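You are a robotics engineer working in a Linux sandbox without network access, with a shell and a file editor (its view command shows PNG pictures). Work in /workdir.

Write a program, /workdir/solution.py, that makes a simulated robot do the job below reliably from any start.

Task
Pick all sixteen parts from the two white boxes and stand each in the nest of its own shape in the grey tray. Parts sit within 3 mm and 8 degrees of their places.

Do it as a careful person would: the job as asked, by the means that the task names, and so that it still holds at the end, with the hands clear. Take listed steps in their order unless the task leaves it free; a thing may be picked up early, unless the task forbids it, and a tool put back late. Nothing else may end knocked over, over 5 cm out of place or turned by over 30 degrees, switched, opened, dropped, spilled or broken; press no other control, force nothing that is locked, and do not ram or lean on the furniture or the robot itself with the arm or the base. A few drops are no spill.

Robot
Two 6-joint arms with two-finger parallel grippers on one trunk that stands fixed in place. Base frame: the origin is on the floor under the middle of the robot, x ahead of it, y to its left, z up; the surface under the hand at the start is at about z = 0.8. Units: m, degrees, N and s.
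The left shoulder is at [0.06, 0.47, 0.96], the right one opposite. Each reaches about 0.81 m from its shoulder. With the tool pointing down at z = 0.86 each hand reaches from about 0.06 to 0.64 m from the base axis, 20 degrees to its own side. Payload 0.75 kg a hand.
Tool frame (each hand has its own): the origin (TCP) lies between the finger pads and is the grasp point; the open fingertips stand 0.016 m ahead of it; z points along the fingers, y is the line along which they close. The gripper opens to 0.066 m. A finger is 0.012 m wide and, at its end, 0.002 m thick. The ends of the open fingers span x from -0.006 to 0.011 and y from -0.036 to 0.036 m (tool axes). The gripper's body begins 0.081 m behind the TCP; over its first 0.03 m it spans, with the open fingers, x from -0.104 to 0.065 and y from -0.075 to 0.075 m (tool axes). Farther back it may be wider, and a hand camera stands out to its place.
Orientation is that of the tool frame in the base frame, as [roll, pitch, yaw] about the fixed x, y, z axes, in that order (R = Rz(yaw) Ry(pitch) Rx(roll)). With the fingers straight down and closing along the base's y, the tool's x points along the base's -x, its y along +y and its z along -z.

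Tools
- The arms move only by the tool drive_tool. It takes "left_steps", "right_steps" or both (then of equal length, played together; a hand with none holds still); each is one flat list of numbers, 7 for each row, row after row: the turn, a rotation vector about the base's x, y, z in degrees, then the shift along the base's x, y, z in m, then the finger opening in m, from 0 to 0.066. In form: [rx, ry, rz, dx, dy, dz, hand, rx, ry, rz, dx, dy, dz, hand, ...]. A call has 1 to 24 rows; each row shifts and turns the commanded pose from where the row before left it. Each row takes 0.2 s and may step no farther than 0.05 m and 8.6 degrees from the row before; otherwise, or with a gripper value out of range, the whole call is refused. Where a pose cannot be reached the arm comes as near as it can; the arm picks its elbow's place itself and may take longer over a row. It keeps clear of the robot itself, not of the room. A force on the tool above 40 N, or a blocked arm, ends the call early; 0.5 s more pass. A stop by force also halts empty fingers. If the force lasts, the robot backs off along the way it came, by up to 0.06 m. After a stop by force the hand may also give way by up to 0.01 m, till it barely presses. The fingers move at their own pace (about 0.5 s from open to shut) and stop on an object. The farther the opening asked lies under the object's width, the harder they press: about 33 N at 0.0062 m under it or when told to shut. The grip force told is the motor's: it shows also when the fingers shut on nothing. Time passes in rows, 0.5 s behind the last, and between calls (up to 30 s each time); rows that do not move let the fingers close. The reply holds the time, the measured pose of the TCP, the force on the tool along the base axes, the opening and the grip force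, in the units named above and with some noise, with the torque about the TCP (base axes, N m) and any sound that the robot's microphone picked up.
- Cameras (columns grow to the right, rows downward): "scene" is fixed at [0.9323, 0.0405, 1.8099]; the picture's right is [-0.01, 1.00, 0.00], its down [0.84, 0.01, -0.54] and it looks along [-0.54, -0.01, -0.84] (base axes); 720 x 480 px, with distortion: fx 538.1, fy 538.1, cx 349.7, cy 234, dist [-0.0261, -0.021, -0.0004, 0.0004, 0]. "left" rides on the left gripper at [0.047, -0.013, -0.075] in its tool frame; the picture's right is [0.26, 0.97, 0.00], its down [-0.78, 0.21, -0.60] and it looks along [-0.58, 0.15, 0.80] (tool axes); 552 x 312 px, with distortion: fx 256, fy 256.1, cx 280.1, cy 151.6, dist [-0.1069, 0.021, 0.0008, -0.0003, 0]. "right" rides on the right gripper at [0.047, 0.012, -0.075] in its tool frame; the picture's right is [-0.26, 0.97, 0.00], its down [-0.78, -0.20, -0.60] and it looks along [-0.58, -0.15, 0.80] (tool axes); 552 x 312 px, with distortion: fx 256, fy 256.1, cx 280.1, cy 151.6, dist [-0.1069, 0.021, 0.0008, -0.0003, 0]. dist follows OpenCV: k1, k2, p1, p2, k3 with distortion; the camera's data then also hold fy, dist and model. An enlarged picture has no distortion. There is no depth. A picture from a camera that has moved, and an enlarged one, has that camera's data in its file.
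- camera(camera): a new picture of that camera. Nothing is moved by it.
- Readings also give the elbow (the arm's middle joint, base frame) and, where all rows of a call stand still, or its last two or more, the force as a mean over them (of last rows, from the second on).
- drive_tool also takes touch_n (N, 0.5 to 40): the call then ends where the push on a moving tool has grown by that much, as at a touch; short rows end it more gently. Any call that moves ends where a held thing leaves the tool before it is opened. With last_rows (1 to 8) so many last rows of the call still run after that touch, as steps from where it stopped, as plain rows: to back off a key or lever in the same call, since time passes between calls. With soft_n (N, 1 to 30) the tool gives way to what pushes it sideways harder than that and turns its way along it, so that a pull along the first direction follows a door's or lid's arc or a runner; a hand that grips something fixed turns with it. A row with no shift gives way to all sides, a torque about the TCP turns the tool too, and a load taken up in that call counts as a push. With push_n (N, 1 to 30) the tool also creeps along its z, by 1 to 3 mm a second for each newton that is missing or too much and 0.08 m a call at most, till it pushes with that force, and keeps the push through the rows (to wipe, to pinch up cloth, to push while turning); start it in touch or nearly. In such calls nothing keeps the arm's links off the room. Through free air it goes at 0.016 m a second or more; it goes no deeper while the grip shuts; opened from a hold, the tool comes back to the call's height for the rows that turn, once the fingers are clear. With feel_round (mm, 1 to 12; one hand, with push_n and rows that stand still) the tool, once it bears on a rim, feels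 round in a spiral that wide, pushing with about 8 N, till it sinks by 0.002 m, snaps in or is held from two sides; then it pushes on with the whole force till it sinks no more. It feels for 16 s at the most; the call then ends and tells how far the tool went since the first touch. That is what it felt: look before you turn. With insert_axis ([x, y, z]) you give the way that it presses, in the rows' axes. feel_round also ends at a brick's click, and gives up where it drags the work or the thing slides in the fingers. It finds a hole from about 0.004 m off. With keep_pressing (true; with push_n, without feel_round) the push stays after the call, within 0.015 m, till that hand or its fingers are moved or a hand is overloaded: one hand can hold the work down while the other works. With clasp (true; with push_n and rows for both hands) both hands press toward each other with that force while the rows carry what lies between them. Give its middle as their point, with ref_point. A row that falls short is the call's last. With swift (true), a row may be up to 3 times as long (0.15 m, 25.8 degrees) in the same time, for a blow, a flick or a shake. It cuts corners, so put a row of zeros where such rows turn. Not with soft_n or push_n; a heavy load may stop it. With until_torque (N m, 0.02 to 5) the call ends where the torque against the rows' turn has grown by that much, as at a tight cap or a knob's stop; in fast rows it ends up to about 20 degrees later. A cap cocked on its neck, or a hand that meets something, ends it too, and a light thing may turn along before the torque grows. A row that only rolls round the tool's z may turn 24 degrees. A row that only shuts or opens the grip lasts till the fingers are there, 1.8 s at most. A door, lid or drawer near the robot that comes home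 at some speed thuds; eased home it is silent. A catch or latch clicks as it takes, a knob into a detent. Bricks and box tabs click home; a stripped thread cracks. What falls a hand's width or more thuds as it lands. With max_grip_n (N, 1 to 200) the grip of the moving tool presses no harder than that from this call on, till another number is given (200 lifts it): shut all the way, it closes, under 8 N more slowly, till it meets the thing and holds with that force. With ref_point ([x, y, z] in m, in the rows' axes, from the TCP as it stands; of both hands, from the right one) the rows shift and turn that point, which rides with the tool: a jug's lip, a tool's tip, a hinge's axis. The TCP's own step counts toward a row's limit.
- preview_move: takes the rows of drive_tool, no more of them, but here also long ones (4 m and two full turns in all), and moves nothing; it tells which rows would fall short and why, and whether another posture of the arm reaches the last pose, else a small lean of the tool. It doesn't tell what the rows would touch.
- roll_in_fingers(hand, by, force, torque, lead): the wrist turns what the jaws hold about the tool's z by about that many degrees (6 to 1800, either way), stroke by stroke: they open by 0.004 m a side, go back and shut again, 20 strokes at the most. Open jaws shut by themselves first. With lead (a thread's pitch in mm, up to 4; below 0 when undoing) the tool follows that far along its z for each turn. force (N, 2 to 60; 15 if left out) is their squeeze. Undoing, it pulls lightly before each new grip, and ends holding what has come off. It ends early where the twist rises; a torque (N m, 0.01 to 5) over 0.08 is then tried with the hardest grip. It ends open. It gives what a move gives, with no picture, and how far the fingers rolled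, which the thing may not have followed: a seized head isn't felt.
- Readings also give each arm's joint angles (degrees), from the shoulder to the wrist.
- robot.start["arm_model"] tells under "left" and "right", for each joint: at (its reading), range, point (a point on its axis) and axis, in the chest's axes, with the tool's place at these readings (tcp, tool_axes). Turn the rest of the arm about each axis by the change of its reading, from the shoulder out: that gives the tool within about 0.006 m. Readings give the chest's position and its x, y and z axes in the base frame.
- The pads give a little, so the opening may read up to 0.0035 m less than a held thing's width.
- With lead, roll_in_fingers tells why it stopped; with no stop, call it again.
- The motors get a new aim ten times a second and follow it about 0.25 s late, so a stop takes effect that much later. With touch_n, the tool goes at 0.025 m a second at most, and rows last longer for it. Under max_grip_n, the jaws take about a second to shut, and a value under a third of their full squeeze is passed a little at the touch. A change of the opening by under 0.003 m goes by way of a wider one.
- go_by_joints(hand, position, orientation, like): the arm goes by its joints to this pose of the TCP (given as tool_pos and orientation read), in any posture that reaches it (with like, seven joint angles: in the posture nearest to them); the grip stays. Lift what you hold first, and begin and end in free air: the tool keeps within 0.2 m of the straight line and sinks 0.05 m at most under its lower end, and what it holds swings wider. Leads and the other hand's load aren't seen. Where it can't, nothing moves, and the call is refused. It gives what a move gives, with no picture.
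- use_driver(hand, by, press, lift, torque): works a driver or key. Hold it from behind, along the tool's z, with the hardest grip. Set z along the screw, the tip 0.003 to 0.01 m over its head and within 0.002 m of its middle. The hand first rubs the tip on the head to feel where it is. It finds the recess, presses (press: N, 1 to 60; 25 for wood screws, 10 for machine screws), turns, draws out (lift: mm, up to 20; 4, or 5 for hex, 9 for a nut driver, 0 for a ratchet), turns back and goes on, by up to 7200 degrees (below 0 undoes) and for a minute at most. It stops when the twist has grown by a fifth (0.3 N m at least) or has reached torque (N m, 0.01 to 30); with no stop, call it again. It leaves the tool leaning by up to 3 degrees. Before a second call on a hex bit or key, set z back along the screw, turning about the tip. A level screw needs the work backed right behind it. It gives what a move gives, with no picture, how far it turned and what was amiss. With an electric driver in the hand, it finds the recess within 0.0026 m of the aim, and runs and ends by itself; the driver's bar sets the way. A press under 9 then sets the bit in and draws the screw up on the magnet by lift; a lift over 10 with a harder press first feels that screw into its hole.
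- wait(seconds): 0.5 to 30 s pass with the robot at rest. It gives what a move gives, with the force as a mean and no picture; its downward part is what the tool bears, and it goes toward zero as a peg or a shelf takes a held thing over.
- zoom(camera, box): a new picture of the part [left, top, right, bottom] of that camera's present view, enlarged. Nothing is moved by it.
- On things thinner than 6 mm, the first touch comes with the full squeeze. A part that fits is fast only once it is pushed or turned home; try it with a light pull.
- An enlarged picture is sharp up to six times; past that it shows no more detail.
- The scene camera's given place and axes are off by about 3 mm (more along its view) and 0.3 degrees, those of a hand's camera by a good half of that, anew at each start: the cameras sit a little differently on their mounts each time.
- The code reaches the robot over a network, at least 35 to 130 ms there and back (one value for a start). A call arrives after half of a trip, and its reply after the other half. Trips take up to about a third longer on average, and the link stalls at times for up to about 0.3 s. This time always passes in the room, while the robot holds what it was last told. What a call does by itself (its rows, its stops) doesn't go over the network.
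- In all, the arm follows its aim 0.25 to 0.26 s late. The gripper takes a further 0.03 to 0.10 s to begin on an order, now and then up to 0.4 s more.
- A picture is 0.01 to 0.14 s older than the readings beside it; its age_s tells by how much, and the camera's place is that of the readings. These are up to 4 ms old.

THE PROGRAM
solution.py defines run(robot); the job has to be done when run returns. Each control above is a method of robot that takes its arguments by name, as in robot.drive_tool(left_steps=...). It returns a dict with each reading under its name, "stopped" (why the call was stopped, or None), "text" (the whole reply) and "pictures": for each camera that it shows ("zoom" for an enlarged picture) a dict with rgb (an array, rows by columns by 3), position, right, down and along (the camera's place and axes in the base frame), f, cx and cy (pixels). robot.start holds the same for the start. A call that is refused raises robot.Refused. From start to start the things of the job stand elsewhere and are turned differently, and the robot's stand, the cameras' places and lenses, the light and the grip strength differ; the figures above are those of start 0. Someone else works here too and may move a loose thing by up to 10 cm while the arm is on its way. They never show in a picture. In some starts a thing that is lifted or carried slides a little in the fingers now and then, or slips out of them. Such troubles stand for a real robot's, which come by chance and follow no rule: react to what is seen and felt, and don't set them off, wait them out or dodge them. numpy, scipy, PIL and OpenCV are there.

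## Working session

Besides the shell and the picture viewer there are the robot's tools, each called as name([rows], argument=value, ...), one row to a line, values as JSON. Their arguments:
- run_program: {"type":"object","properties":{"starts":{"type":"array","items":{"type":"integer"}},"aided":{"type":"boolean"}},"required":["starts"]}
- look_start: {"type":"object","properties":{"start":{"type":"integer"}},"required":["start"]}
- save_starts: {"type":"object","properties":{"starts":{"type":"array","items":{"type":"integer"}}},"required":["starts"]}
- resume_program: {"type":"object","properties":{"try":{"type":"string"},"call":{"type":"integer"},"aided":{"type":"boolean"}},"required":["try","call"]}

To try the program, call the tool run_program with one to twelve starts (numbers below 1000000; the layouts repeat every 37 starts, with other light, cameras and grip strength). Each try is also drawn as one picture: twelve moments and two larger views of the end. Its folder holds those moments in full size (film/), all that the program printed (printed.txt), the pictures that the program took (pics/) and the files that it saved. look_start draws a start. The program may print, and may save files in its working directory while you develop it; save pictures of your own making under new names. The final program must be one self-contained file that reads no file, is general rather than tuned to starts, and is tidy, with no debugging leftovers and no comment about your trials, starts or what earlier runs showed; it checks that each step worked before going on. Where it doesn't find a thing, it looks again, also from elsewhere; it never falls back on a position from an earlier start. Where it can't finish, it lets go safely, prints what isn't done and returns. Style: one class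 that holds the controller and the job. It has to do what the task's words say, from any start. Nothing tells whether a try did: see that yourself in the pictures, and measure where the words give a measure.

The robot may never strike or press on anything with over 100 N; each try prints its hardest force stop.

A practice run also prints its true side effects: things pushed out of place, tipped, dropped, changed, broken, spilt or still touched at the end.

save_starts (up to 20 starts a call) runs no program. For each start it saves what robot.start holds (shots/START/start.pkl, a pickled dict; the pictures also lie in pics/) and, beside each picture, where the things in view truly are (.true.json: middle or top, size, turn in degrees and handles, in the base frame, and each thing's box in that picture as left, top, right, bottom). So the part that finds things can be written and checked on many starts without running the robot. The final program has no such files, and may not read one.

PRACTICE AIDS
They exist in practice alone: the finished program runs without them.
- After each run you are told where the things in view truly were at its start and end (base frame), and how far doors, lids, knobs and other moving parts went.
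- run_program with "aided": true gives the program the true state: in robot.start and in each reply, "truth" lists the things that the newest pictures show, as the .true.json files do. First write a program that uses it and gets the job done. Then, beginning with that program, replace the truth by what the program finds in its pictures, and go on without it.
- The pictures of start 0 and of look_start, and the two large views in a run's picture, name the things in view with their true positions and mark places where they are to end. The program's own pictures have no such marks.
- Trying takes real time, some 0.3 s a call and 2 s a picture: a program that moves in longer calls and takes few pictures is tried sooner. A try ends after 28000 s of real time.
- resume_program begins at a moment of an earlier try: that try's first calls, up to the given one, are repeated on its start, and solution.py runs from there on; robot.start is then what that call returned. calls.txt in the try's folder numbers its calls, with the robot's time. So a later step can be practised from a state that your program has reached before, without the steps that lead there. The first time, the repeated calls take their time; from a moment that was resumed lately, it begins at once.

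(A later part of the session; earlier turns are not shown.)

run_program(starts=[3001,3003,3007,3015,3021,3023,2998,3002,3006,3016,3017,3032], aided=false)

```text
start 3001: the program ran to its end; ended at 695 s after 494 calls; force stops 0; side effects: none; picture: runs/035_start3001/film.png
truly, at the start (base frame, m): grey nest tray middle [0.433, -0.059, 0.811], turned -93.0 degrees; hex spacer middle [0.276, -0.25, 0.818], turned 176.0 degrees; hex spacer middle [0.359, 0.267, 0.822], turned 112.0 degrees; hex spacer middle [0.452, 0.299, 0.822], turned -42.0 degrees; round billet middle [0.339, 0.34, 0.823], turned 132.0 degrees; round billet middle [0.276, 0.26, 0.819], turned 102.0 degrees; guide pin middle [0.298, 0.158, 0.821], turned -160.0 degrees; guide pin middle [0.526, 0.328, 0.821], turned -54.0 degrees; square block middle [0.538, -0.487, 0.82], turned 159.0 degrees; square block middle [0.436, -0.513, 0.82], turned -26.0 degrees; corner stop middle [0.311, 0.456, 0.818], turned -58.0 degrees; corner stop middle [0.66, -0.225, 0.818], turned -75.0 degrees; clamp wedge middle [0.293, 0.025, 0.818], turned 46.0 degrees; clamp wedge middle [0.418, -0.351, 0.822], turned -57.0 degrees; feed cam middle [0.305, -0.515, 0.818], turned 103.0 degrees; feed cam middle [0.487, -0.329, 0.822], turned -93.0 degrees
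truly, at the end (base frame, m): grey nest tray middle [0.433, -0.059, 0.811], turned -93.0 degrees; hex spacer middle [0.376, -0.083, 0.826], turned -93.0 degrees; hex spacer middle [0.489, -0.061, 0.826], turned 118.0 degrees; hex spacer middle [0.438, 0.054, 0.826], turned -63.0 degrees; round billet middle [0.432, -0.059, 0.827], turned 109.0 degrees; round billet middle [0.383, 0.084, 0.827], turned 75.0 degrees; guide pin middle [0.436, -0.003, 0.829], turned -101.0 degrees; guide pin middle [0.373, -0.14, 0.829], turned -98.0 degrees; square block middle [0.431, -0.114, 0.828], turned 177.0 degrees; square block middle [0.428, -0.17, 0.828], turned -2.0 degrees; corner stop middle [0.484, -0.119, 0.826], turned 178.0 degrees; corner stop middle [0.373, -0.198, 0.826], turned -93.0 degrees; clamp wedge middle [0.38, 0.028, 0.826], turned 87.0 degrees; clamp wedge middle [0.491, -0.006, 0.826], turned 177.0 degrees; feed cam middle [0.483, -0.177, 0.826], turned 178.0 degrees; feed cam middle [0.499, 0.051, 0.826], turned -92.0 degrees
Looking again, because the square block is not where it was seen.
All sixteen parts stand in their nests.

start 3003: the program ran to its end; ended at 740 s after 494 calls; force stops 0; side effects: none; picture: runs/035_start3003/film.png
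truly, at the start (base frame, m): grey nest tray middle [0.436, -0.084, 0.811], turned -85.0 degrees; hex spacer middle [0.445, -0.593, 0.818], turned -66.0 degrees; hex spacer middle [0.447, 0.375, 0.818], turned 161.0 degrees; hex spacer middle [0.388, 0.213, 0.822], turned -55.0 degrees; round billet middle [0.286, -0.119, 0.819], turned -16.0 degrees; round billet middle [0.272, 0.197, 0.819], turned 146.0 degrees; guide pin middle [0.477, 0.171, 0.825], turned 136.0 degrees; guide pin middle [0.501, 0.133, 0.825], turned 36.0 degrees; square block middle [0.431, -0.338, 0.824], turned 156.0 degrees; square block middle [0.314, -0.591, 0.82], turned 110.0 degrees; corner stop middle [0.385, 0.287, 0.822], turned -73.0 degrees; corner stop middle [0.345, -0.469, 0.822], turned 176.0 degrees; clamp wedge middle [0.44, 0.236, 0.822], turned 119.0 degrees; clamp wedge middle [0.288, -0.26, 0.818], turned 1.0 degrees; feed cam middle [0.416, -0.527, 0.818], turned 70.0 degrees; feed cam middle [0.439, -0.397, 0.822], turned -25.0 degrees
truly, at the end (base frame, m): grey nest tray middle [0.436, -0.084, 0.811], turned -85.0 degrees; hex spacer middle [0.382, -0.117, 0.826], turned -25.0 degrees; hex spacer middle [0.427, 0.028, 0.826], turned 125.0 degrees; hex spacer middle [0.491, -0.08, 0.826], turned 5.0 degrees; round billet middle [0.436, -0.085, 0.827], turned -23.0 degrees; round billet middle [0.369, 0.051, 0.827], turned 125.0 degrees; guide pin middle [0.432, -0.029, 0.829], turned 121.0 degrees; guide pin middle [0.387, -0.172, 0.829], turned 82.0 degrees; square block middle [0.446, -0.195, 0.828], turned -175.0 degrees; square block middle [0.44, -0.14, 0.828], turned -176.0 degrees; corner stop middle [0.394, -0.231, 0.826], turned -85.0 degrees; corner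 stop middle [0.493, -0.139, 0.826], turned -176.0 degrees; clamp wedge middle [0.373, -0.005, 0.826], turned 94.0 degrees; clamp wedge middle [0.488, -0.025, 0.826], turned -175.0 degrees; feed cam middle [0.488, 0.032, 0.826], turned -86.0 degrees; feed cam middle [0.501, -0.196, 0.826], turned -175.0 degrees
Looking again, because the corner stop is not where it was seen.
Looking again, because the guide pin is not seen standing in its nest.
All sixteen parts stand in their nests.

start 3007: the program ran to its end; ended at 841 s after 568 calls; force stops 0; side effects: none; picture: runs/035_start3007/film.png
truly, at the start (base frame, m): grey nest tray middle [0.332, -0.157, 0.811], turned -86.0 degrees; hex spacer middle [0.225, -0.467, 0.818], turned 113.0 degrees; hex spacer middle [0.359, 0.206, 0.822], turned 8.0 degrees; hex spacer middle [0.302, 0.382, 0.818], turned 29.0 degrees; round billet middle [0.252, 0.324, 0.819], turned 124.0 degrees; round billet middle [0.44, 0.125, 0.823], turned -29.0 degrees; guide pin middle [0.447, 0.259, 0.825], turned 47.0 degrees; guide pin middle [0.435, 0.21, 0.825], turned 149.0 degrees; square block middle [0.376, -0.611, 0.82], turned 132.0 degrees; square block middle [0.427, -0.418, 0.824], turned -121.0 degrees; corner stop middle [0.366, 0.114, 0.822], turned 173.0 degrees; corner stop middle [0.326, -0.503, 0.822], turned 60.0 degrees; clamp wedge middle [0.446, 0.316, 0.818], turned 154.0 degrees; clamp wedge middle [0.467, -0.599, 0.818], turned 146.0 degrees; feed cam middle [0.602, -0.388, 0.818], turned 57.0 degrees; feed cam middle [0.578, -0.31, 0.818], turned 31.0 degrees
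truly, at the end (base frame, m): grey nest tray middle [0.332, -0.157, 0.811], turned -86.0 degrees; hex spacer middle [0.388, -0.154, 0.826], turned -175.0 degrees; hex spacer middle [0.278, -0.189, 0.826], turned -86.0 degrees; hex spacer middle [0.325, -0.044, 0.826], turned 4.0 degrees; round billet middle [0.268, -0.021, 0.827], turned 95.0 degrees; round billet middle [0.332, -0.158, 0.827], turned -126.0 degrees; guide pin middle [0.282, -0.245, 0.829], turned -12.0 degrees; guide pin middle [0.329, -0.101, 0.829], turned 142.0 degrees; square block middle [0.339, -0.269, 0.828], turned -176.0 degrees; square block middle [0.336, -0.213, 0.828], turned -176.0 degrees; corner stop middle [0.288, -0.303, 0.826], turned -86.0 degrees; corner stop middle [0.389, -0.212, 0.826], turned -176.0 degrees; clamp wedge middle [0.269, -0.077, 0.826], turned 94.0 degrees; clamp wedge middle [0.385, -0.098, 0.826], turned -175.0 degrees; feed cam middle [0.397, -0.268, 0.826], turned -176.0 degrees; feed cam middle [0.385, -0.041, 0.826], turned -86.0 degrees
Looking again, because the right arm was stopped (stopped in row 9 (right hand): the held thing left the tool; the commanded pose is now the measured one).
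Looking again, because the hex spacer is not where it was seen.
All sixteen parts stand in their nests.

start 3015: the program ran to its end; ended at 627 s after 439 calls; force stops 0; side effects: none; picture: runs/035_start3015/film.png
truly, at the start (base frame, m): grey nest tray middle [0.417, -0.102, 0.811], turned -85.0 degrees; hex spacer middle [0.466, -0.443, 0.822], turned -43.0 degrees; hex spacer middle [0.38, 0.425, 0.818], turned 145.0 degrees; hex spacer middle [0.272, 0.102, 0.818], turned 82.0 degrees; round billet middle [0.426, 0.18, 0.823], turned 95.0 degrees; round billet middle [0.413, 0.292, 0.823], turned 151.0 degrees; guide pin middle [0.318, 0.315, 0.825], turned -151.0 degrees; guide pin middle [0.325, 0.24, 0.825], turned 57.0 degrees; square block middle [0.558, -0.31, 0.82], turned 103.0 degrees; square block middle [0.655, -0.363, 0.82], turned -145.0 degrees; corner stop middle [0.509, 0.389, 0.818], turned -143.0 degrees; corner stop middle [0.398, -0.469, 0.822], turned -98.0 degrees; clamp wedge middle [0.34, 0.182, 0.822], turned 81.0 degrees; clamp wedge middle [0.513, -0.526, 0.818], turned -61.0 degrees; feed cam middle [0.448, -0.347, 0.822], turned 145.0 degrees; feed cam middle [0.454, -0.545, 0.818], turned -110.0 degrees
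truly, at the end (base frame, m): grey nest tray middle [0.417, -0.102, 0.811], turned -85.0 degrees; hex spacer middle [0.363, -0.134, 0.826], turned -26.0 degrees; hex spacer middle [0.408, 0.009, 0.826], turned 125.0 degrees; hex spacer middle [0.473, -0.098, 0.826], turned 65.0 degrees; round billet middle [0.35, 0.032, 0.827], turned 80.0 degrees; round billet middle [0.417, -0.103, 0.827], turned 127.0 degrees; guide pin middle [0.367, -0.19, 0.829], turned 8.0 degrees; guide pin middle [0.413, -0.047, 0.829], turned 10.0 degrees; square block middle [0.425, -0.213, 0.828], turned 5.0 degrees; square block middle [0.42, -0.158, 0.828], turned 5.0 degrees; corner stop middle [0.474, -0.156, 0.826], turned -175.0 degrees; corner stop middle [0.375, -0.248, 0.826], turned -85.0 degrees; clamp wedge middle [0.353, -0.023, 0.826], turned 95.0 degrees; clamp wedge middle [0.469, -0.042, 0.826], turned -175.0 degrees; feed cam middle [0.482, -0.213, 0.826], turned -174.0 degrees; feed cam middle [0.469, 0.014, 0.826], turned -84.0 degrees
All sixteen parts stand in their nests.

start 3021: the program ran to its end; ended at 788 s after 499 calls; force stops 0; side effects: none; picture: runs/035_start3021/film.png
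truly, at the start (base frame, m): grey nest tray middle [0.501, -0.092, 0.811], turned -84.0 degrees; hex spacer middle [0.557, -0.416, 0.822], turned -155.0 degrees; hex spacer middle [0.383, 0.189, 0.818], turned -76.0 degrees; hex spacer middle [0.474, 0.287, 0.822], turned 157.0 degrees; round billet middle [0.459, 0.393, 0.819], turned -156.0 degrees; round billet middle [0.592, 0.177, 0.823], turned -162.0 degrees; guide pin middle [0.587, 0.401, 0.821], turned -31.0 degrees; guide pin middle [0.508, 0.344, 0.821], turned -49.0 degrees; square block middle [0.648, -0.397, 0.823], turned -157.0 degrees; square block middle [0.685, -0.283, 0.82], turned 110.0 degrees; corner stop middle [0.579, 0.294, 0.822], turned -29.0 degrees; corner stop middle [0.445, -0.469, 0.822], turned 176.0 degrees; clamp wedge middle [0.523, 0.272, 0.822], turned -68.0 degrees; clamp wedge middle [0.5, -0.427, 0.822], turned -1.0 degrees; feed cam middle [0.548, -0.528, 0.818], turned -80.0 degrees; feed cam middle [0.565, -0.585, 0.818], turned -87.0 degrees
truly, at the end (base frame, m): grey nest tray middle [0.501, -0.092, 0.811], turned -84.0 degrees; hex spacer middle [0.448, -0.126, 0.826], turned -144.0 degrees; hex spacer middle [0.557, -0.086, 0.826], turned -53.0 degrees; hex spacer middle [0.49, 0.019, 0.826], turned 126.0 degrees; round billet middle [0.431, 0.041, 0.827], turned 161.0 degrees; round billet middle [0.501, -0.092, 0.827], turned 179.0 degrees; guide pin middle [0.496, -0.037, 0.829], turned -83.0 degrees; guide pin middle [0.455, -0.181, 0.829], turned -46.0 degrees; square block middle [0.514, -0.203, 0.828], turned 96.0 degrees; square block middle [0.508, -0.148, 0.828], turned 96.0 degrees; corner stop middle [0.56, -0.145, 0.826], turned -174.0 degrees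; corner stop middle [0.463, -0.239, 0.826], turned -84.0 degrees; clamp wedge middle [0.551, -0.032, 0.826], turned -174.0 degrees; clamp wedge middle [0.436, -0.014, 0.826], turned 96.0 degrees; feed cam middle [0.55, 0.026, 0.826], turned -84.0 degrees; feed cam middle [0.569, -0.202, 0.826], turned -174.0 degrees
Looking again, because the guide pin is not where it was seen.
All sixteen parts stand in their nests.

start 3023: the program ran to its end; ended at 693 s after 459 calls; force stops 0; side effects: none; picture: runs/035_start3023/film.png
truly, at the start (base frame, m): grey nest tray middle [0.389, -0.134, 0.811], turned -88.0 degrees; hex spacer middle [0.247, -0.596, 0.818], turned 162.0 degrees; hex spacer middle [0.412, 0.12, 0.822], turned 168.0 degrees; hex spacer middle [0.362, 0.262, 0.822], turned 29.0 degrees; round billet middle [0.226, 0.232, 0.819], turned 105.0 degrees; round billet middle [0.36, 0.373, 0.819], turned -145.0 degrees; guide pin middle [0.472, 0.309, 0.821], turned -85.0 degrees; guide pin middle [0.28, 0.348, 0.821], turned -164.0 degrees; square block middle [0.353, -0.527, 0.824], turned -141.0 degrees; square block middle [0.596, -0.44, 0.82], turned -108.0 degrees; corner stop middle [0.23, -0.012, 0.818], turned 89.0 degrees; corner stop middle [0.587, -0.346, 0.818], turned -84.0 degrees; clamp wedge middle [0.304, 0.154, 0.822], turned 123.0 degrees; clamp wedge middle [0.388, -0.632, 0.818], turned -29.0 degrees; feed cam middle [0.429, -0.526, 0.822], turned 66.0 degrees; feed cam middle [0.441, -0.377, 0.822], turned 109.0 degrees
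truly, at the end (base frame, m): grey nest tray middle [0.389, -0.134, 0.811], turned -88.0 degrees; hex spacer middle [0.333, -0.164, 0.826], turned -89.0 degrees; hex spacer middle [0.386, -0.022, 0.826], turned -178.0 degrees; hex spacer middle [0.445, -0.133, 0.826], turned 122.0 degrees; round billet middle [0.389, -0.134, 0.827], turned 17.0 degrees; round billet middle [0.33, 0.004, 0.827], turned 176.0 degrees; guide pin middle [0.388, -0.078, 0.829], turned -115.0 degrees; guide pin middle [0.335, -0.219, 0.829], turned 168.0 degrees; square block middle [0.393, -0.246, 0.828], turned -89.0 degrees; square block middle [0.391, -0.19, 0.828], turned 1.0 degrees; corner stop middle [0.444, -0.191, 0.826], turned -179.0 degrees; corner stop middle [0.339, -0.279, 0.826], turned -88.0 degrees; clamp wedge middle [0.444, -0.078, 0.826], turned -178.0 degrees; clamp wedge middle [0.33, -0.052, 0.826], turned 92.0 degrees; feed cam middle [0.447, -0.249, 0.826], turned -179.0 degrees; feed cam middle [0.447, -0.021, 0.826], turned -89.0 degrees
Looking again, because the square block is not where it was seen.
All sixteen parts stand in their nests.

start 2998: the program ran to its end; ended at 677 s after 455 calls; force stops 0; side effects: none; picture: runs/035_start2998/film.png
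truly, at the start (base frame, m): grey nest tray middle [0.48, 0.012, 0.811], turned -84.0 degrees; hex spacer middle [0.534, -0.305, 0.822], turned -3.0 degrees; hex spacer middle [0.382, 0.478, 0.818], turned 42.0 degrees; hex spacer middle [0.335, 0.214, 0.818], turned 152.0 degrees; round billet middle [0.449, 0.303, 0.823], turned 26.0 degrees; round billet middle [0.458, 0.472, 0.819], turned 152.0 degrees; guide pin middle [0.407, 0.333, 0.825], turned -95.0 degrees; guide pin middle [0.475, 0.4, 0.825], turned 47.0 degrees; square block middle [0.551, -0.485, 0.82], turned 180.0 degrees; square block middle [0.702, -0.167, 0.82], turned -110.0 degrees; corner stop middle [0.39, 0.393, 0.822], turned 15.0 degrees; corner stop middle [0.4, -0.351, 0.822], turned 125.0 degrees; clamp wedge middle [0.532, 0.251, 0.822], turned 76.0 degrees; clamp wedge middle [0.388, -0.488, 0.818], turned -56.0 degrees; feed cam middle [0.51, -0.217, 0.822], turned 86.0 degrees; feed cam middle [0.617, -0.303, 0.822], turned 87.0 degrees
truly, at the end (base frame, m): grey nest tray middle [0.48, 0.012, 0.811], turned -84.0 degrees; hex spacer middle [0.426, -0.022, 0.826], turned -24.0 degrees; hex spacer middle [0.469, 0.124, 0.826], turned 6.0 degrees; hex spacer middle [0.535, 0.017, 0.826], turned 65.0 degrees; round billet middle [0.41, 0.146, 0.827], turned 7.0 degrees; round billet middle [0.48, 0.012, 0.827], turned 104.0 degrees; guide pin middle [0.433, -0.078, 0.829], turned -153.0 degrees; guide pin middle [0.474, 0.068, 0.829], turned 51.0 degrees; square block middle [0.491, -0.1, 0.828], turned -174.0 degrees; square block middle [0.486, -0.043, 0.828], turned -174.0 degrees; corner stop middle [0.538, -0.042, 0.826], turned -175.0 degrees; corner stop middle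 [0.441, -0.135, 0.826], turned -84.0 degrees; clamp wedge middle [0.415, 0.091, 0.826], turned 95.0 degrees; clamp wedge middle [0.531, 0.072, 0.826], turned -174.0 degrees; feed cam middle [0.546, -0.099, 0.826], turned -174.0 degrees; feed cam middle [0.53, 0.13, 0.826], turned -84.0 degrees
All sixteen parts stand in their nests.

start 3002: the program ran to its end; ended at 772 s after 495 calls; force stops 0; side effects: none; picture: runs/035_start3002/film.png
truly, at the start (base frame, m): grey nest tray middle [0.508, -0.074, 0.811], turned -88.0 degrees; hex spacer middle [0.584, -0.416, 0.822], turned -94.0 degrees; hex spacer middle [0.373, 0.2, 0.818], turned -47.0 degrees; hex spacer middle [0.599, 0.303, 0.822], turned 21.0 degrees; round billet middle [0.374, 0.08, 0.819], turned -136.0 degrees; round billet middle [0.584, 0.375, 0.819], turned 111.0 degrees; guide pin middle [0.556, 0.308, 0.825], turned 149.0 degrees; guide pin middle [0.462, 0.266, 0.825], turned -147.0 degrees; square block middle [0.536, -0.471, 0.824], turned 151.0 degrees; square block middle [0.681, -0.382, 0.813], turned 57.0 degrees; corner stop middle [0.482, 0.397, 0.818], turned -95.0 degrees; corner stop middle [0.445, -0.469, 0.822], turned 176.0 degrees; clamp wedge middle [0.402, 0.38, 0.818], turned 128.0 degrees; clamp wedge middle [0.492, -0.345, 0.822], turned -120.0 degrees; feed cam middle [0.442, -0.573, 0.818], turned 38.0 degrees; feed cam middle [0.375, -0.46, 0.818], turned 67.0 degrees
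truly, at the end (base frame, m): grey nest tray middle [0.508, -0.074, 0.811], turned -88.0 degrees; hex spacer middle [0.453, -0.103, 0.826], turned -88.0 degrees; hex spacer middle [0.504, 0.039, 0.826], turned -58.0 degrees; hex spacer middle [0.563, -0.072, 0.826], turned -118.0 degrees; round billet middle [0.508, -0.074, 0.827], turned 175.0 degrees; round billet middle [0.447, 0.064, 0.827], turned 70.0 degrees; guide pin middle [0.454, -0.159, 0.829], turned 3.0 degrees; guide pin middle [0.506, -0.019, 0.829], turned 169.0 degrees; square block middle [0.511, -0.185, 0.828], turned -178.0 degrees; square block middle [0.509, -0.129, 0.828], turned -89.0 degrees; corner stop middle [0.563, -0.131, 0.826], turned -178.0 degrees; corner stop middle [0.458, -0.218, 0.826], turned -88.0 degrees; clamp wedge middle [0.448, 0.008, 0.826], turned 91.0 degrees; clamp wedge middle [0.562, -0.016, 0.826], turned -178.0 degrees; feed cam middle [0.567, -0.189, 0.826], turned -178.0 degrees; feed cam middle [0.565, 0.039, 0.826], turned -88.0 degrees
Looking again, because the round billet is not where it was seen.
All sixteen parts stand in their nests.

start 3006: the program ran to its end; ended at 706 s after 487 calls; force stops 0; side effects: none; picture: runs/035_start3006/film.png
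truly, at the start (base frame, m): grey nest tray middle [0.476, 0.054, 0.811], turned 94.0 degrees; hex spacer middle [0.376, -0.438, 0.818], turned 71.0 degrees; hex spacer middle [0.44, 0.435, 0.822], turned -179.0 degrees; hex spacer middle [0.507, 0.339, 0.822], turned -177.0 degrees; round billet middle [0.34, 0.447, 0.819], turned 98.0 degrees; round billet middle [0.329, 0.234, 0.819], turned -11.0 degrees; guide pin middle [0.324, 0.395, 0.821], turned -125.0 degrees; guide pin middle [0.326, 0.323, 0.821], turned -145.0 degrees; square block middle [0.466, -0.163, 0.824], turned 137.0 degrees; square block middle [0.66, -0.142, 0.82], turned -175.0 degrees; corner stop middle [0.46, 0.55, 0.818], turned 67.0 degrees; corner stop middle [0.523, -0.181, 0.822], turned -87.0 degrees; clamp wedge middle [0.334, -0.02, 0.818], turned -126.0 degrees; clamp wedge middle [0.335, -0.294, 0.818], turned -28.0 degrees; feed cam middle [0.522, -0.23, 0.822], turned 134.0 degrees; feed cam middle [0.474, -0.422, 0.818], turned 92.0 degrees
truly, at the end (base frame, m): grey nest tray middle [0.476, 0.054, 0.811], turned 94.0 degrees; hex spacer middle [0.482, -0.057, 0.826], turned 124.0 degrees; hex spacer middle [0.419, 0.051, 0.826], turned 124.0 degrees; hex spacer middle [0.53, 0.086, 0.826], turned 154.0 degrees; round billet middle [0.541, -0.081, 0.827], turned 36.0 degrees; round billet middle [0.476, 0.054, 0.827], turned -16.0 degrees; guide pin middle [0.525, 0.143, 0.829], turned -132.0 degrees; guide pin middle [0.479, -0.001, 0.829], turned -176.0 degrees; square block middle [0.467, 0.165, 0.828], turned -86.0 degrees; square block middle [0.471, 0.111, 0.828], turned -86.0 degrees; corner stop middle [0.52, 0.2, 0.826], turned 94.0 degrees; corner stop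 middle [0.417, 0.11, 0.826], turned 4.0 degrees; clamp wedge middle [0.423, -0.004, 0.826], turned 3.0 degrees; clamp wedge middle [0.538, -0.025, 0.826], turned -87.0 degrees; feed cam middle [0.412, 0.167, 0.826], turned 0.0 degrees; feed cam middle [0.423, -0.062, 0.826], turned 94.0 degrees
All sixteen parts stand in their nests.

start 3016: the program ran to its end; ended at 1596 s after 867 calls; force stops 0; side effects: none; picture: runs/035_start3016/film.png
truly, at the start (base frame, m): grey nest tray middle [0.453, 0.077, 0.811], turned -91.0 degrees; hex spacer middle [0.335, -0.163, 0.818], turned -46.0 degrees; hex spacer middle [0.518, 0.421, 0.822], turned 97.0 degrees; hex spacer middle [0.473, 0.373, 0.822], turned 34.0 degrees; round billet middle [0.42, 0.526, 0.819], turned 129.0 degrees; round billet middle [0.409, 0.289, 0.823], turned 19.0 degrees; guide pin middle [0.323, 0.421, 0.821], turned -28.0 degrees; guide pin middle [0.339, 0.327, 0.821], turned -94.0 degrees; square block middle [0.601, -0.254, 0.824], turned 35.0 degrees; square block middle [0.529, -0.3, 0.824], turned -107.0 degrees; corner stop middle [0.508, 0.565, 0.818], turned 5.0 degrees; corner stop middle [0.375, -0.435, 0.818], turned 38.0 degrees; clamp wedge middle [0.548, 0.372, 0.822], turned -20.0 degrees; clamp wedge middle [0.434, -0.427, 0.818], turned 80.0 degrees; feed cam middle [0.546, -0.225, 0.822], turned -84.0 degrees; feed cam middle [0.395, -0.249, 0.822], turned 128.0 degrees
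truly, at the end (base frame, m): grey nest tray middle [0.454, 0.081, 0.811], turned -91.0 degrees; hex spacer middle [0.51, 0.079, 0.826], turned -1.0 degrees; hex spacer middle [0.398, 0.054, 0.826], turned 89.0 degrees; hex spacer middle [0.457, 0.193, 0.826], turned -61.0 degrees; round billet middle [0.401, 0.222, 0.827], turned 97.0 degrees; round billet middle [0.454, 0.08, 0.827], turned -47.0 degrees; guide pin middle [0.455, 0.136, 0.829], turned -69.0 degrees; guide pin middle [0.396, -0.002, 0.829], turned -160.0 degrees; square block middle [0.454, 0.026, 0.828], turned 89.0 degrees; square block middle [0.452, -0.032, 0.828], turned -1.0 degrees; corner stop middle [0.397, -0.061, 0.826], turned -91.0 degrees; corner stop middle [0.506, 0.021, 0.826], turned 179.0 degrees; clamp wedge middle [0.399, 0.166, 0.826], turned 89.0 degrees; clamp wedge middle [0.512, 0.134, 0.826], turned 179.0 degrees; feed cam middle [0.517, 0.191, 0.826], turned -91.0 degrees; feed cam middle [0.507, -0.037, 0.826], turned 179.0 degrees
Looking again, because the left arm was stopped (stopped in row 8 (left hand): the held thing left the tool; the commanded pose is now the measured one).
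Looking again, because the corner stop is not where it was seen.
Looking again, because the corner stop is not where it was seen.
Looking again, because the corner stop is not where it was seen.
Looking again, because the corner stop is not where it was seen.
Looking again, because the corner stop is not where it was seen.
Looking again, because the corner stop is not where it was seen.
Looking again, because the corner stop is not where it was seen.
Looking again, because the corner stop is not where it was seen.
Looking again, because the corner stop is not where it was seen.
Looking again, because the corner stop is not where it was seen.
Looking again, because the corner stop is not where it was seen.
All sixteen parts stand in their nests.

start 3017: the program ran to its end; ended at 675 s after 474 calls; force stops 0; side effects: none; picture: runs/035_start3017/film.png
truly, at the start (base frame, m): grey nest tray middle [0.484, 0.02, 0.811], turned -92.0 degrees; hex spacer middle [0.569, -0.442, 0.811], turned 92.0 degrees; hex spacer middle [0.513, 0.386, 0.822], turned 79.0 degrees; hex spacer middle [0.44, 0.252, 0.822], turned 127.0 degrees; round billet middle [0.543, 0.267, 0.823], turned -91.0 degrees; round billet middle [0.456, 0.522, 0.819], turned -3.0 degrees; guide pin middle [0.35, 0.063, 0.821], turned 166.0 degrees; guide pin middle [0.507, 0.495, 0.821], turned 112.0 degrees; square block middle [0.327, -0.348, 0.82], turned -4.0 degrees; square block middle [0.355, -0.14, 0.82], turned -51.0 degrees; corner stop middle [0.378, 0.529, 0.818], turned 75.0 degrees; corner stop middle [0.528, -0.246, 0.822], turned -89.0 degrees; clamp wedge middle [0.458, 0.47, 0.818], turned 92.0 degrees; clamp wedge middle [0.407, -0.333, 0.822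], turned 127.0 degrees; feed cam middle [0.358, -0.474, 0.818], turned 177.0 degrees; feed cam middle [0.349, -0.061, 0.818], turned -12.0 degrees
truly, at the end (base frame, m): grey nest tray middle [0.484, 0.02, 0.811], turned -92.0 degrees; hex spacer middle [0.54, 0.018, 0.826], turned 58.0 degrees; hex spacer middle [0.487, 0.132, 0.826], turned 58.0 degrees; hex spacer middle [0.428, -0.007, 0.826], turned 148.0 degrees; round billet middle [0.484, 0.019, 0.827], turned -158.0 degrees; round billet middle [0.433, 0.161, 0.827], turned -16.0 degrees; guide pin middle [0.486, 0.076, 0.829], turned 174.0 degrees; guide pin middle [0.427, -0.063, 0.829], turned 48.0 degrees; square block middle [0.483, -0.036, 0.828], turned 89.0 degrees; square block middle [0.481, -0.093, 0.828], turned -91.0 degrees; corner stop middle [0.537, -0.04, 0.826], turned 179.0 degrees; corner stop middle [0.426, -0.121, 0.826], turned -92.0 degrees; clamp wedge middle [0.429, 0.106, 0.826], turned 88.0 degrees; clamp wedge middle [0.542, 0.073, 0.826], turned 178.0 degrees; feed cam middle [0.538, -0.098, 0.826], turned 179.0 degrees; feed cam middle [0.549, 0.13, 0.826], turned -92.0 degrees
All sixteen parts stand in their nests.

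start 3032: the program ran to its end; ended at 711 s after 443 calls; force stops 0; side effects: none; picture: runs/035_start3032/film.png
truly, at the start (base frame, m): grey nest tray middle [0.474, -0.088, 0.811], turned -93.0 degrees; hex spacer middle [0.614, -0.431, 0.824], turned 103.0 degrees; hex spacer middle [0.459, 0.237, 0.822], turned 101.0 degrees; hex spacer middle [0.341, 0.28, 0.818], turned 0.0 degrees; round billet middle [0.513, 0.139, 0.823], turned 119.0 degrees; round billet middle [0.446, 0.167, 0.823], turned 109.0 degrees; guide pin middle [0.43, 0.372, 0.821], turned 94.0 degrees; guide pin middle [0.416, 0.295, 0.825], turned -151.0 degrees; square block middle [0.536, -0.44, 0.824], turned 64.0 degrees; square block middle [0.472, -0.402, 0.824], turned -164.0 degrees; corner stop middle [0.374, 0.17, 0.822], turned 165.0 degrees; corner stop middle [0.405, -0.447, 0.822], turned 66.0 degrees; clamp wedge middle [0.332, 0.043, 0.818], turned 28.0 degrees; clamp wedge middle [0.335, -0.173, 0.818], turned 27.0 degrees; feed cam middle [0.355, -0.556, 0.818], turned -88.0 degrees; feed cam middle [0.535, -0.547, 0.818], turned 161.0 degrees
truly, at the end (base frame, m): grey nest tray middle [0.474, -0.088, 0.811], turned -93.0 degrees; hex spacer middle [0.53, -0.09, 0.826], turned -122.0 degrees; hex spacer middle [0.48, 0.023, 0.826], turned 57.0 degrees; hex spacer middle [0.418, -0.113, 0.826], turned -92.0 degrees; round billet middle [0.474, -0.088, 0.827], turned 163.0 degrees; round billet middle [0.424, 0.055, 0.827], turned 18.0 degrees; guide pin middle [0.415, -0.17, 0.829], turned -139.0 degrees; guide pin middle [0.478, -0.032, 0.829], turned -168.0 degrees; square block middle [0.472, -0.144, 0.828], turned 88.0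 degrees; square block middle [0.47, -0.199, 0.828], turned 177.0 degrees; corner stop middle [0.414, -0.228, 0.826], turned -92.0 degrees; corner stop middle [0.525, -0.148, 0.826], turned 177.0 degrees; clamp wedge middle [0.533, -0.036, 0.826], turned 178.0 degrees; clamp wedge middle [0.421, -0.001, 0.826], turned 87.0 degrees; feed cam middle [0.525, -0.207, 0.826], turned 178.0 degrees; feed cam middle [0.539, 0.021, 0.826], turned -92.0 degrees
Looking again, because the round billet is not where it was seen.
All sixteen parts stand in their nests.
```

```bash
cd /workdir && OMP_NUM_THREADS=1 python3 dev/ends.py 035 && cp -r src dev/src_v8 && cp solution.py dev/solution_v8.py && ls runs/035_start3016 && ls runs/035_start3016/pics | wc -l && cat dev/ends.py
```

```text
calls.txt
film
film.png
pics
printed.txt
solution.py
924
"""ends.py NNN : the last enlarged picture of the tray of each try"""
import sys,glob,cv2,numpy as np,os
L=[]
for d in sorted(glob.glob(f'/workdir/runs/{sys.argv[1]}_*')):
    fs=sorted(glob.glob(d+'/pics/*.png'),key=lambda f:int(os.path.basename(f).split('_')[0]))
    i=max(k for k,f in enumerate(fs) if 'scene' in f); im=cv2.imread(fs[i+1]); im=cv2.resize(im,(520,340))
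    cv2.putText(im,d.split('start')[1],(5,330),0,.8,(255,0,255),2); L.append(im)
L+=[L[0]*0]*(-len(L)%3)
cv2.imwrite('/workdir/view/ends.png',np.vstack([np.hstack(L[i:i+3]) for i in range(0,len(L),3)]))
```

View /workdir/view/ends.png

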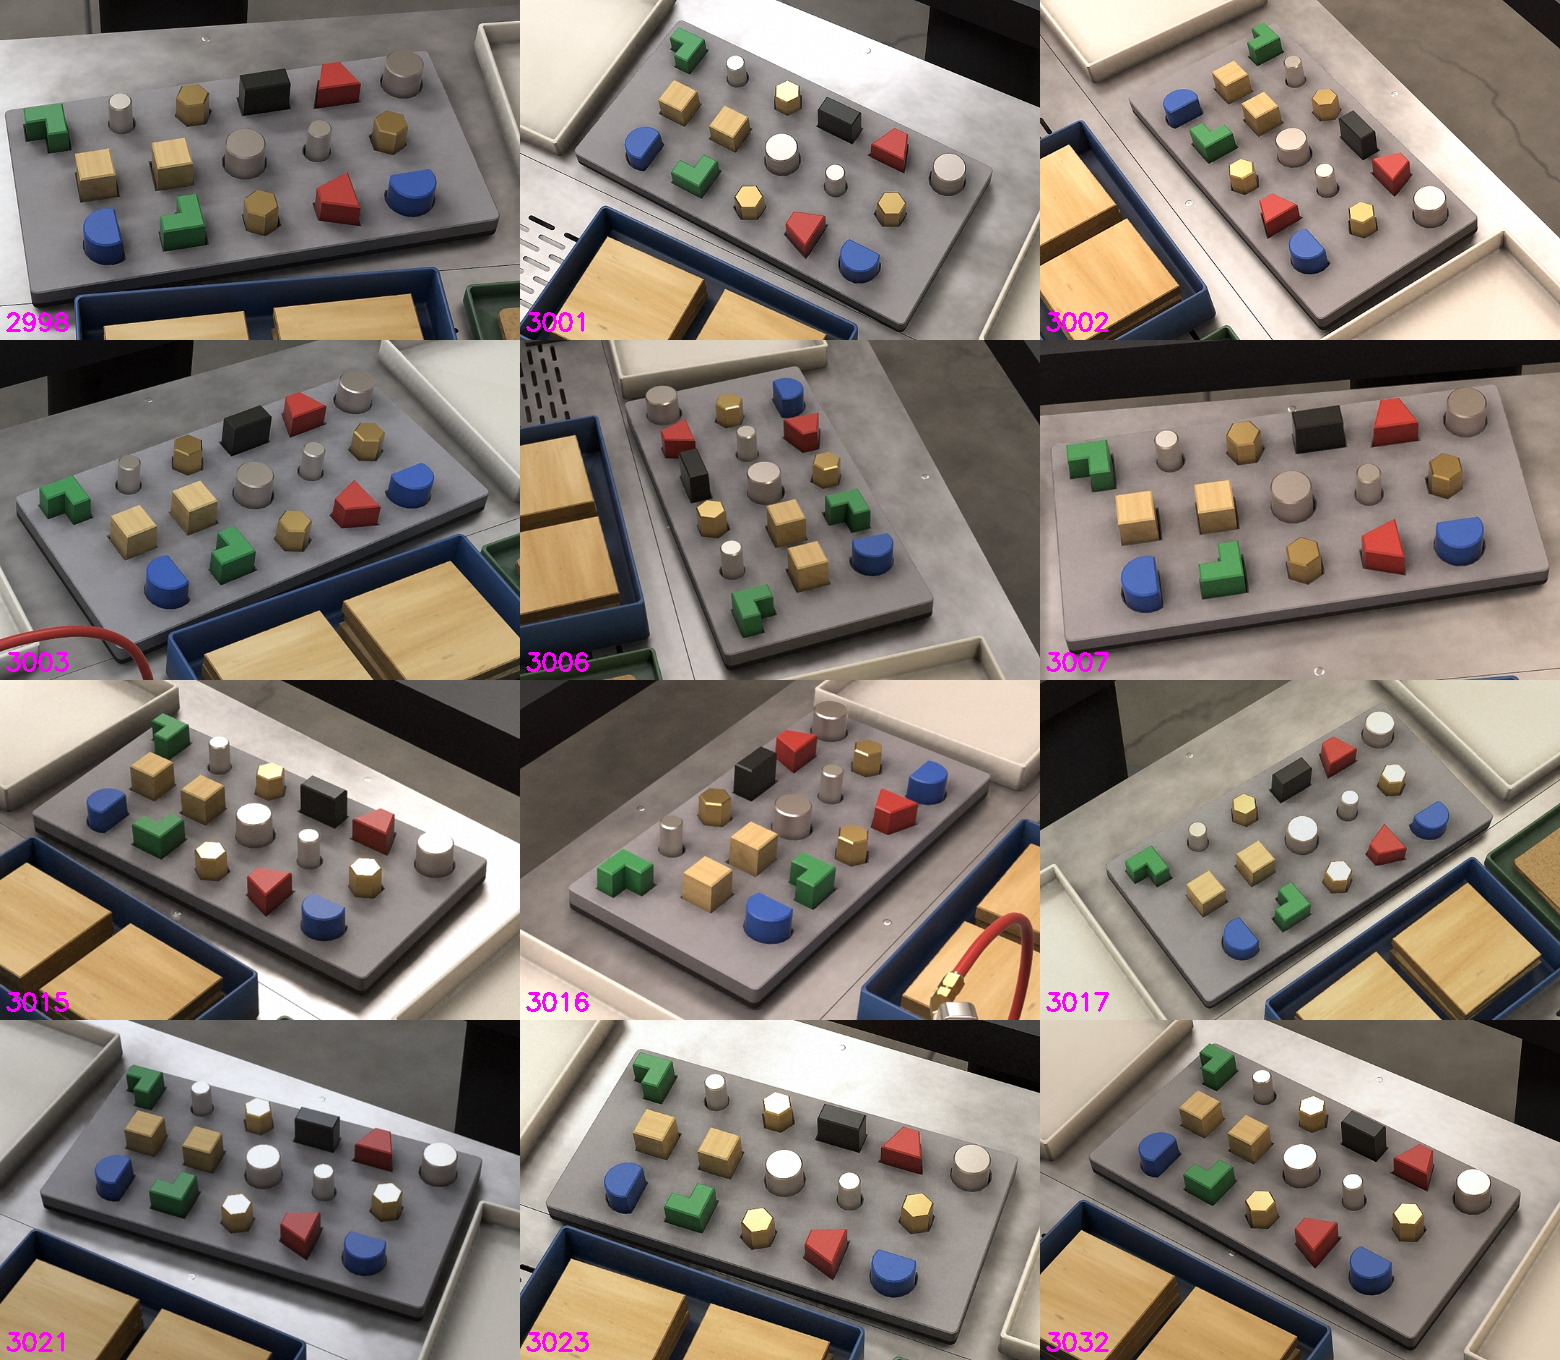

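View /workdir/runs/035_start3016/film.png

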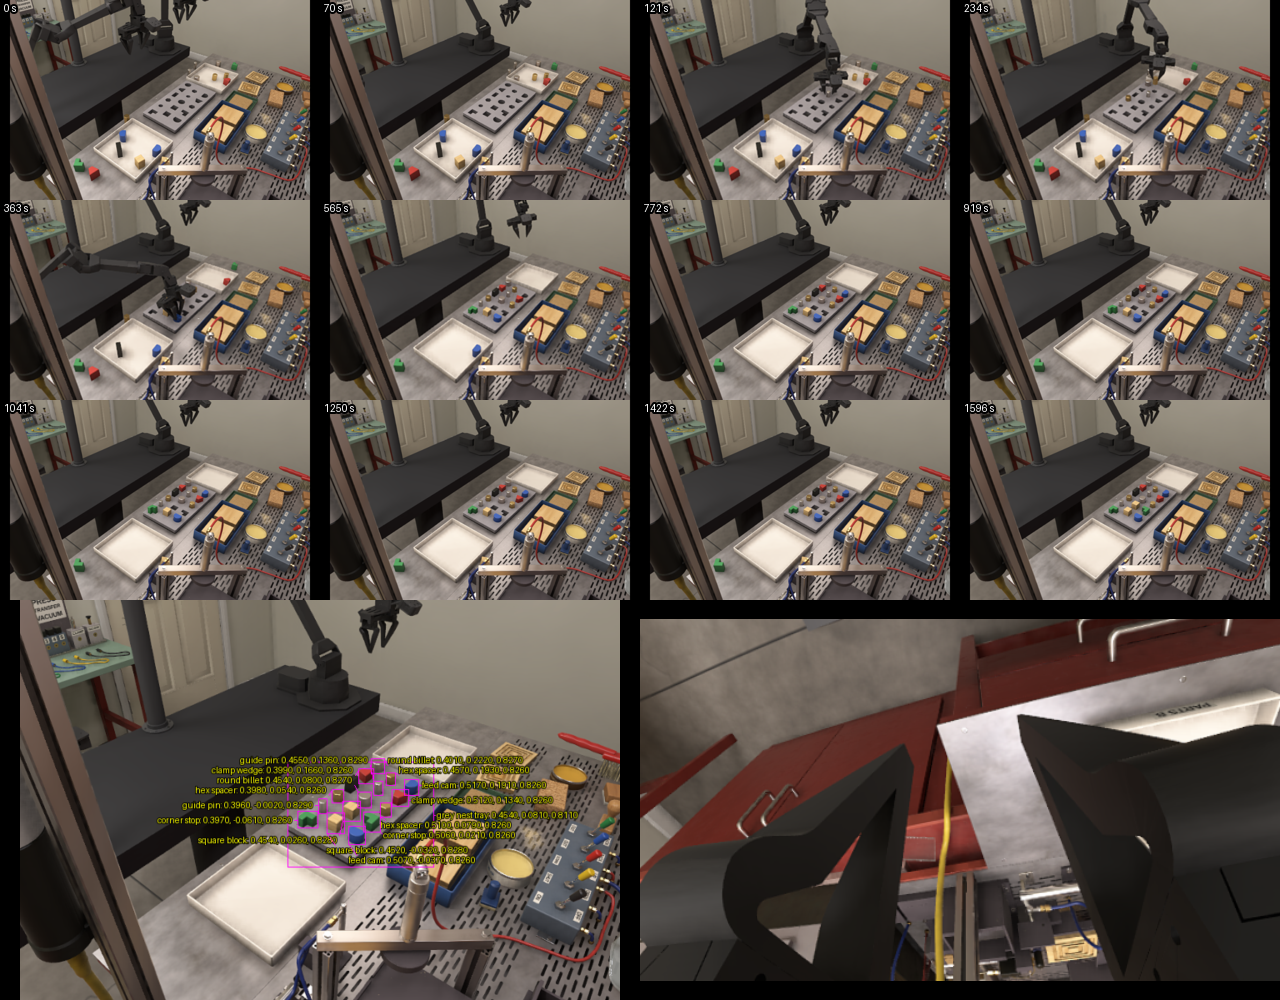

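```bash
cd /workdir && sed -n 440,520p runs/035_start3016/calls.txt | cut -c1-150; grep -n "is not where it was seen" -B32 -A12 src/f_job.py | head -150
```

```text
440 680.8 s drive_tool
441 680.9 s camera
442 682.7 s drive_tool
443 682.8 s camera
444 684.9 s drive_tool
445 684.9 s camera
446 686.6 s drive_tool
447 686.6 s camera
448 688.3 s drive_tool
449 692.1 s drive_tool
450 693.6 s drive_tool
451 694.6 s drive_tool
452 696.4 s drive_tool
453 696.4 s camera
454 697.6 s wait
455 701.6 s drive_tool
456 701.6 s camera
457 701.7 s zoom
458 703.0 s zoom
459 704.0 s zoom
460 704.7 s zoom
461 704.8 s zoom
462 704.9 s zoom
463 705.0 s zoom
464 705.0 s zoom
465 705.1 s zoom
466 705.2 s zoom
467 705.2 s zoom
468 705.3 s zoom
469 705.4 s zoom
470 705.5 s zoom
471 705.5 s zoom
472 740.4 s drive_tool
473 741.1 s drive_tool
474 741.2 s camera
475 755.5 s drive_tool
476 755.5 s camera
477 757.7 s drive_tool
478 757.7 s camera
479 759.4 s drive_tool
480 762.8 s drive_tool
481 764.1 s drive_tool
482 765.1 s drive_tool
483 767.1 s drive_tool
484 767.1 s camera
485 768.3 s wait
486 772.3 s drive_tool
487 772.4 s camera
488 772.4 s zoom
489 773.9 s zoom
490 774.8 s zoom
491 775.6 s zoom
492 775.6 s zoom
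493 775.7 s zoom
494 775.8 s zoom
495 775.8 s zoom
496 775.9 s zoom
497 776.0 s zoom
498 776.1 s zoom
499 776.1 s zoom
500 776.2 s zoom
501 776.3 s zoom
502 776.4 s zoom
503 811.0 s drive_tool
504 811.8 s drive_tool
505 811.9 s camera
506 829.7 s drive_tool
507 830.9 s drive_tool
508 831.0 s camera
509 833.2 s drive_tool
510 833.3 s camera
511 835.0 s drive_tool
512 838.1 s drive_tool
513 839.7 s drive_tool
514 840.7 s drive_tool
515 842.6 s drive_tool
516 842.6 s camera
517 843.8 s wait
518 847.8 s drive_tool
519 847.9 s camera
520 848.0 s zoom
205-        arm.errors, arm.certainty = np.zeros(len(ERROR_SPREAD)), np.diag(ERROR_SPREAD ** -2.0)
206-        for height, lean, sway, roll in CALIBRATION_VIEWS:
207-            self.travel(arm, lookout(arm, np.r_[place[:2, 3] + (0, 0.05 * arm.side), height], lean, sway, roll))
208-            view = self.hand_view(arm)
209-            screens = view.fingers + part_bodies(self.cell)
210-            tray = search_tray(view, place, screens, 32 if sightings else 56, 0.6)
211-            if tray is not None and (sightings < 2 or np.linalg.norm((tray - place)[:3, 3]) < 14 * MM):
212-                learn_errors(arm, place @ inverse(tray) @ view.camera)
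213-                if not sightings:
214-                    arm.grey = tray_tint(view, tray, screens)
215-                sightings += 1
216-        self.park()
217-        self.follow_tray()
218-        if self.cell.tray is not place:
219-            raise RuntimeError("the tray has moved")
220-        if sightings < 3:
221-            raise RuntimeError(f"the {arm.name} hand did not see the tray")
222-        arm.calibrated = True
223-
224-    def see_part(self, arm, part, window):
225-        """Update a loose part's pose from the hand's camera."""
226-        cell, view, T = self.cell, self.hand_view(arm), part.pose
227-        screens = view.fingers + [body for body in obstacles(cell, part)
228-                                  if hidden(T[None, :3, 3], view.camera[:3, 3], [body], 45 * MM)[0]]
229-        plain = tilt(T) < 5 * DEG and floor_height(cell, T[:3, 3]) < TRAY_Z
230-        guesses = [motion(np.r_[part.ray * depth * window, Z * yaw * DEG], T[:3, 3]) @ T
231-                   for depth in ((0,) if plain else (0, -1, 1)) for yaw in (0, -8, 8)]
232-        match = match_part(view, part.shape, guesses, window, PART_SPREAD if plain else UNBOUND / 4, screens, prior=T)
233-        if match.score < (0.42 if plain and part.score > SURE else 0.52):
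234-            if blind_share(arm, true_pose(arm, arm.joints), arm.width, part) > 0.6:
235-                raise RuntimeError(f"the fingers hide the {part.kind}")
236-            cell.phantoms.append(moved_to(part, T))
237:            raise RuntimeError(f"the {part.kind} is not where it was seen")
238-        part.pose = nearest_twin(part.shape, match.pose, T)
239-        if match.score > SURE:
240-            cell.phantoms = [other for other in cell.phantoms if not (other.kind == part.kind and overlap(part, other))]
241-
242-    def see_load(self, arm, view, fresh=False):
243-        """Update the pose of the held part in the tool's frame."""
244-        load, pads = arm.load, 9 * MM * Z
245-        if arm.width < 8 * MM:
246-            raise RuntimeError(f"the {load.kind} is not in the fingers")
247-        view = Record(**{**vars(view), "camera": lens(arm)})
248-        screens = fingers(arm.width) + placed(inverse(true_pose(arm, arm.joints)) @ self.cell.tray, [TRAY_BODY])
249-        steady = match_part(view, load.shape, [load.taken], 0, STEADY_SPREAD, screens, prior=load.taken, pivot=pads)
250-        match = match_part(view, load.shape, [load.taken], 3 * MM, LOAD_SPREAD, screens, prior=load.taken, pivot=pads)
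251-        if match.score < 0.68:
252-            guesses = [motion(np.r_[Z * slide * MM, Y * pitch * DEG], pads) @ load.taken @ turn(Z * spin * DEG)
253-                       for slide, pitch, spin in grid((0, 6), (0, -10, 10, -22, 22), range(-45, 46, 15))]
254-            moved = match_part(view, load.shape, guesses, 6 * MM, 3 * LOAD_SPREAD, screens, keep=6, pivot=pads)
255-            match = moved if moved.evidence > 1.25 * match.evidence else match
256-        if max(match.score, steady.score) < 0.4:
257-            raise RuntimeError(f"the {load.kind} is not seen in the fingers")
258-        if fresh or match.evidence > 1.08 * steady.evidence:
259-            load.held = load.taken = nearest_twin(load.shape, match.pose, load.taken)
260-        else:
261-            load.held = steady.pose
262-
263-    def see_tray(self, arm, view, tray, nest):
264-        """The tray's pose as the hand sees it near a nest, given where it was seen before."""
265-        screens = view.fingers + part_bodies(self.cell)
266-        if arm.load:
267-            screens += placed(true_pose(arm, arm.joints) @ arm.load.held, arm.load.shape.bodies)
268-        seen = fit(view, lambda T: nest_edges(view, T, screens), tray, TRAY_SPREAD, (10, 7, 5, 3, 2.5, 2.5),
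269-                   pivot=(tray @ NESTS[nest][1])[:3, 3], signed=True)
270-        count, support = tray_support(view, seen, screens)
271-        if count > 12 and support < 0.5:
272:            raise RuntimeError("the tray is not where it was seen")
273-        return seen if count * support > 10 else tray
274-
275-    def sees_seated(self, arm, tray, nest):
276-        view = self.hand_view(arm)
277-        return is_seated(view, self.see_tray(arm, view, tray, nest), nest)
278-
279-    # ------------------------------------------------------------ handling
280-
281-    def approach(self, move):
282-        """Go near a part and look at it. Tells whether it lies as the move assumed."""
283-        arm, part = move.arm, move.part
284-        self.park(but=arm)
```

```bash
cd /workdir && sed -n 281,345p src/f_job.py; ls runs/035_start3016/pics | grep png | sort -n | awk 'NR>205 && NR<300' | tr '\n' ' '
```

```text
    def approach(self, move):
        """Go near a part and look at it. Tells whether it lies as the move assumed."""
        arm, part = move.arm, move.part
        self.park(but=arm)
        part.pose, arm.opening = move.start.pose, move.start.opening
        self.travel(arm, backed(part.pose @ move.grip.pose, RISE))
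        self.see_part(arm, part, 12 * MM)
        change = np.linalg.norm(difference(part.pose, move.start.pose).reshape(2, 3), axis=1)
        return (change < (9 * MM, 9 * DEG)).all()

    def reach(self, arm, part, grip):
        """Bring the open fingers to their place at a part."""
        for _ in range(4):
            near = backed(part.pose @ grip.pose, LAST_LOOK)
            self.steer(arm, near, 0.3)
            if np.linalg.norm((true_pose(arm, arm.joints) - near)[:3, 3]) > 9 * MM:
                raise RuntimeError(f"the way to the {part.kind} is blocked")
            self.see_part(arm, part, 4 * MM)
            miss = (inverse(part.pose @ grip.pose) @ true_pose(arm, arm.joints))[1, 3]
            if abs(miss) < max(arm.opening - grip.width, 6 * MM) / 5:
                break
        for _ in range(3):
            self.steer(arm, part.pose @ grip.pose, 0.25)
            miss = np.linalg.norm(difference(part.pose @ grip.pose, true_pose(arm, arm.joints))[:3])
            if not 2.5 * MM < miss < 8 * MM:
                break
        if miss > 6 * MM:
            raise RuntimeError(f"the fingers did not get round the {part.kind}")

    def drag(self, arm, part, way):
        """Slide a part along a way under the fingertips."""
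        tool = true_pose(arm, arm.joints)
        pressed = shift(-Z * 6 * MM) @ tool
        self.drive(arm, straight(arm, tool, pressed) + straight(arm, pressed, shift(way) @ pressed), 0.1, 0)
        self.steer(arm, shift(Z * 10 * MM) @ true_pose(arm, arm.joints))
        self.release(arm, arm.opening)
        part.pose = shift(way) @ part.pose
        self.see_part(arm, part, 12 * MM)

    def pick(self, arm, part, grip):
        opening = arm.opening
        part.held = part.taken = inverse(true_pose(arm, arm.joints)) @ part.pose
        self.set_fingers(arm, 0)
        if not 11 * MM < arm.width < grip.width + 4 * MM:
            self.cell.phantoms.append(part)
            self.release(arm, opening)
            raise RuntimeError(f"the fingers did not close on the {part.kind}")
        self.cell.parts = [other for other in self.cell.parts if other is not part]
        arm.load = part
        self.steer(arm, shift(Z * RISE) @ true_pose(arm, arm.joints))
        self.see_load(arm, self.hand_view(arm), fresh=True)

    def carry(self, arm, goals):
        """Bring the held part over the handiest of some goal poses, and return that choice."""
        end = best_release(arm, goals, obstacles(self.cell))
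        if end.cost == np.inf:
            raise RuntimeError(f"the {arm.load.kind} cannot be put down there as it is held")
        self.travel(arm, shift(Z * RISE) @ end.pose @ inverse(arm.load.held))
        return end

    def release(self, arm, opening):
        arm.load = None
        self.set_fingers(arm, opening)
        self.steer(arm, backed(true_pose(arm, arm.joints), RISE))

497_scene.png 498_zoom.png 499_zoom.png 500_zoom.png 501_zoom.png 502_zoom.png 503_zoom.png 504_zoom.png 505_zoom.png 506_zoom.png 507_zoom.png 508_zoom.png 509_zoom.png 510_zoom.png 511_zoom.png 512_zoom.png 516_right.png 518_right.png 520_right.png 526_right.png 529_scene.png 530_zoom.png 531_zoom.png 532_zoom.png 533_zoom.png 534_zoom.png 535_zoom.png 536_zoom.png 537_zoom.png 538_zoom.png 539_zoom.png 540_zoom.png 541_zoom.png 542_zoom.png 543_zoom.png 544_zoom.png 547_right.png 551_right.png 553_right.png 559_right.png 562_scene.png 563_zoom.png 564_zoom.png 565_zoom.png 566_zoom.png 567_zoom.png 568_zoom.png 569_zoom.png 570_zoom.png 571_zoom.png 572_zoom.png 573_zoom.png 574_zoom.png 575_zoom.png 576_zoom.png 577_zoom.png 580_right.png 584_right.png 586_right.png 588_right.png 594_right.png 597_scene.png 598_zoom.png 599_zoom.png 600_zoom.png 602_right.png 604_zoom.png 605_zoom.png 606_zoom.png 607_zoom.png 608_zoom.png 609_zoom.png 610_zoom.png 611_zoom.png 612_zoom.png 613_zoom.png 614_zoom.png 615_zoom.png 618_right.png 623_scene.png 624_zoom.png 625_zoom.png 626_zoom.png 628_right.png 630_zoom.png 631_zoom.png 632_zoom.png 633_zoom.png 634_zoom.png 635_zoom.png 636_zoom.png 637_zoom.png 638_zoom.png 639_zoom.png 
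```

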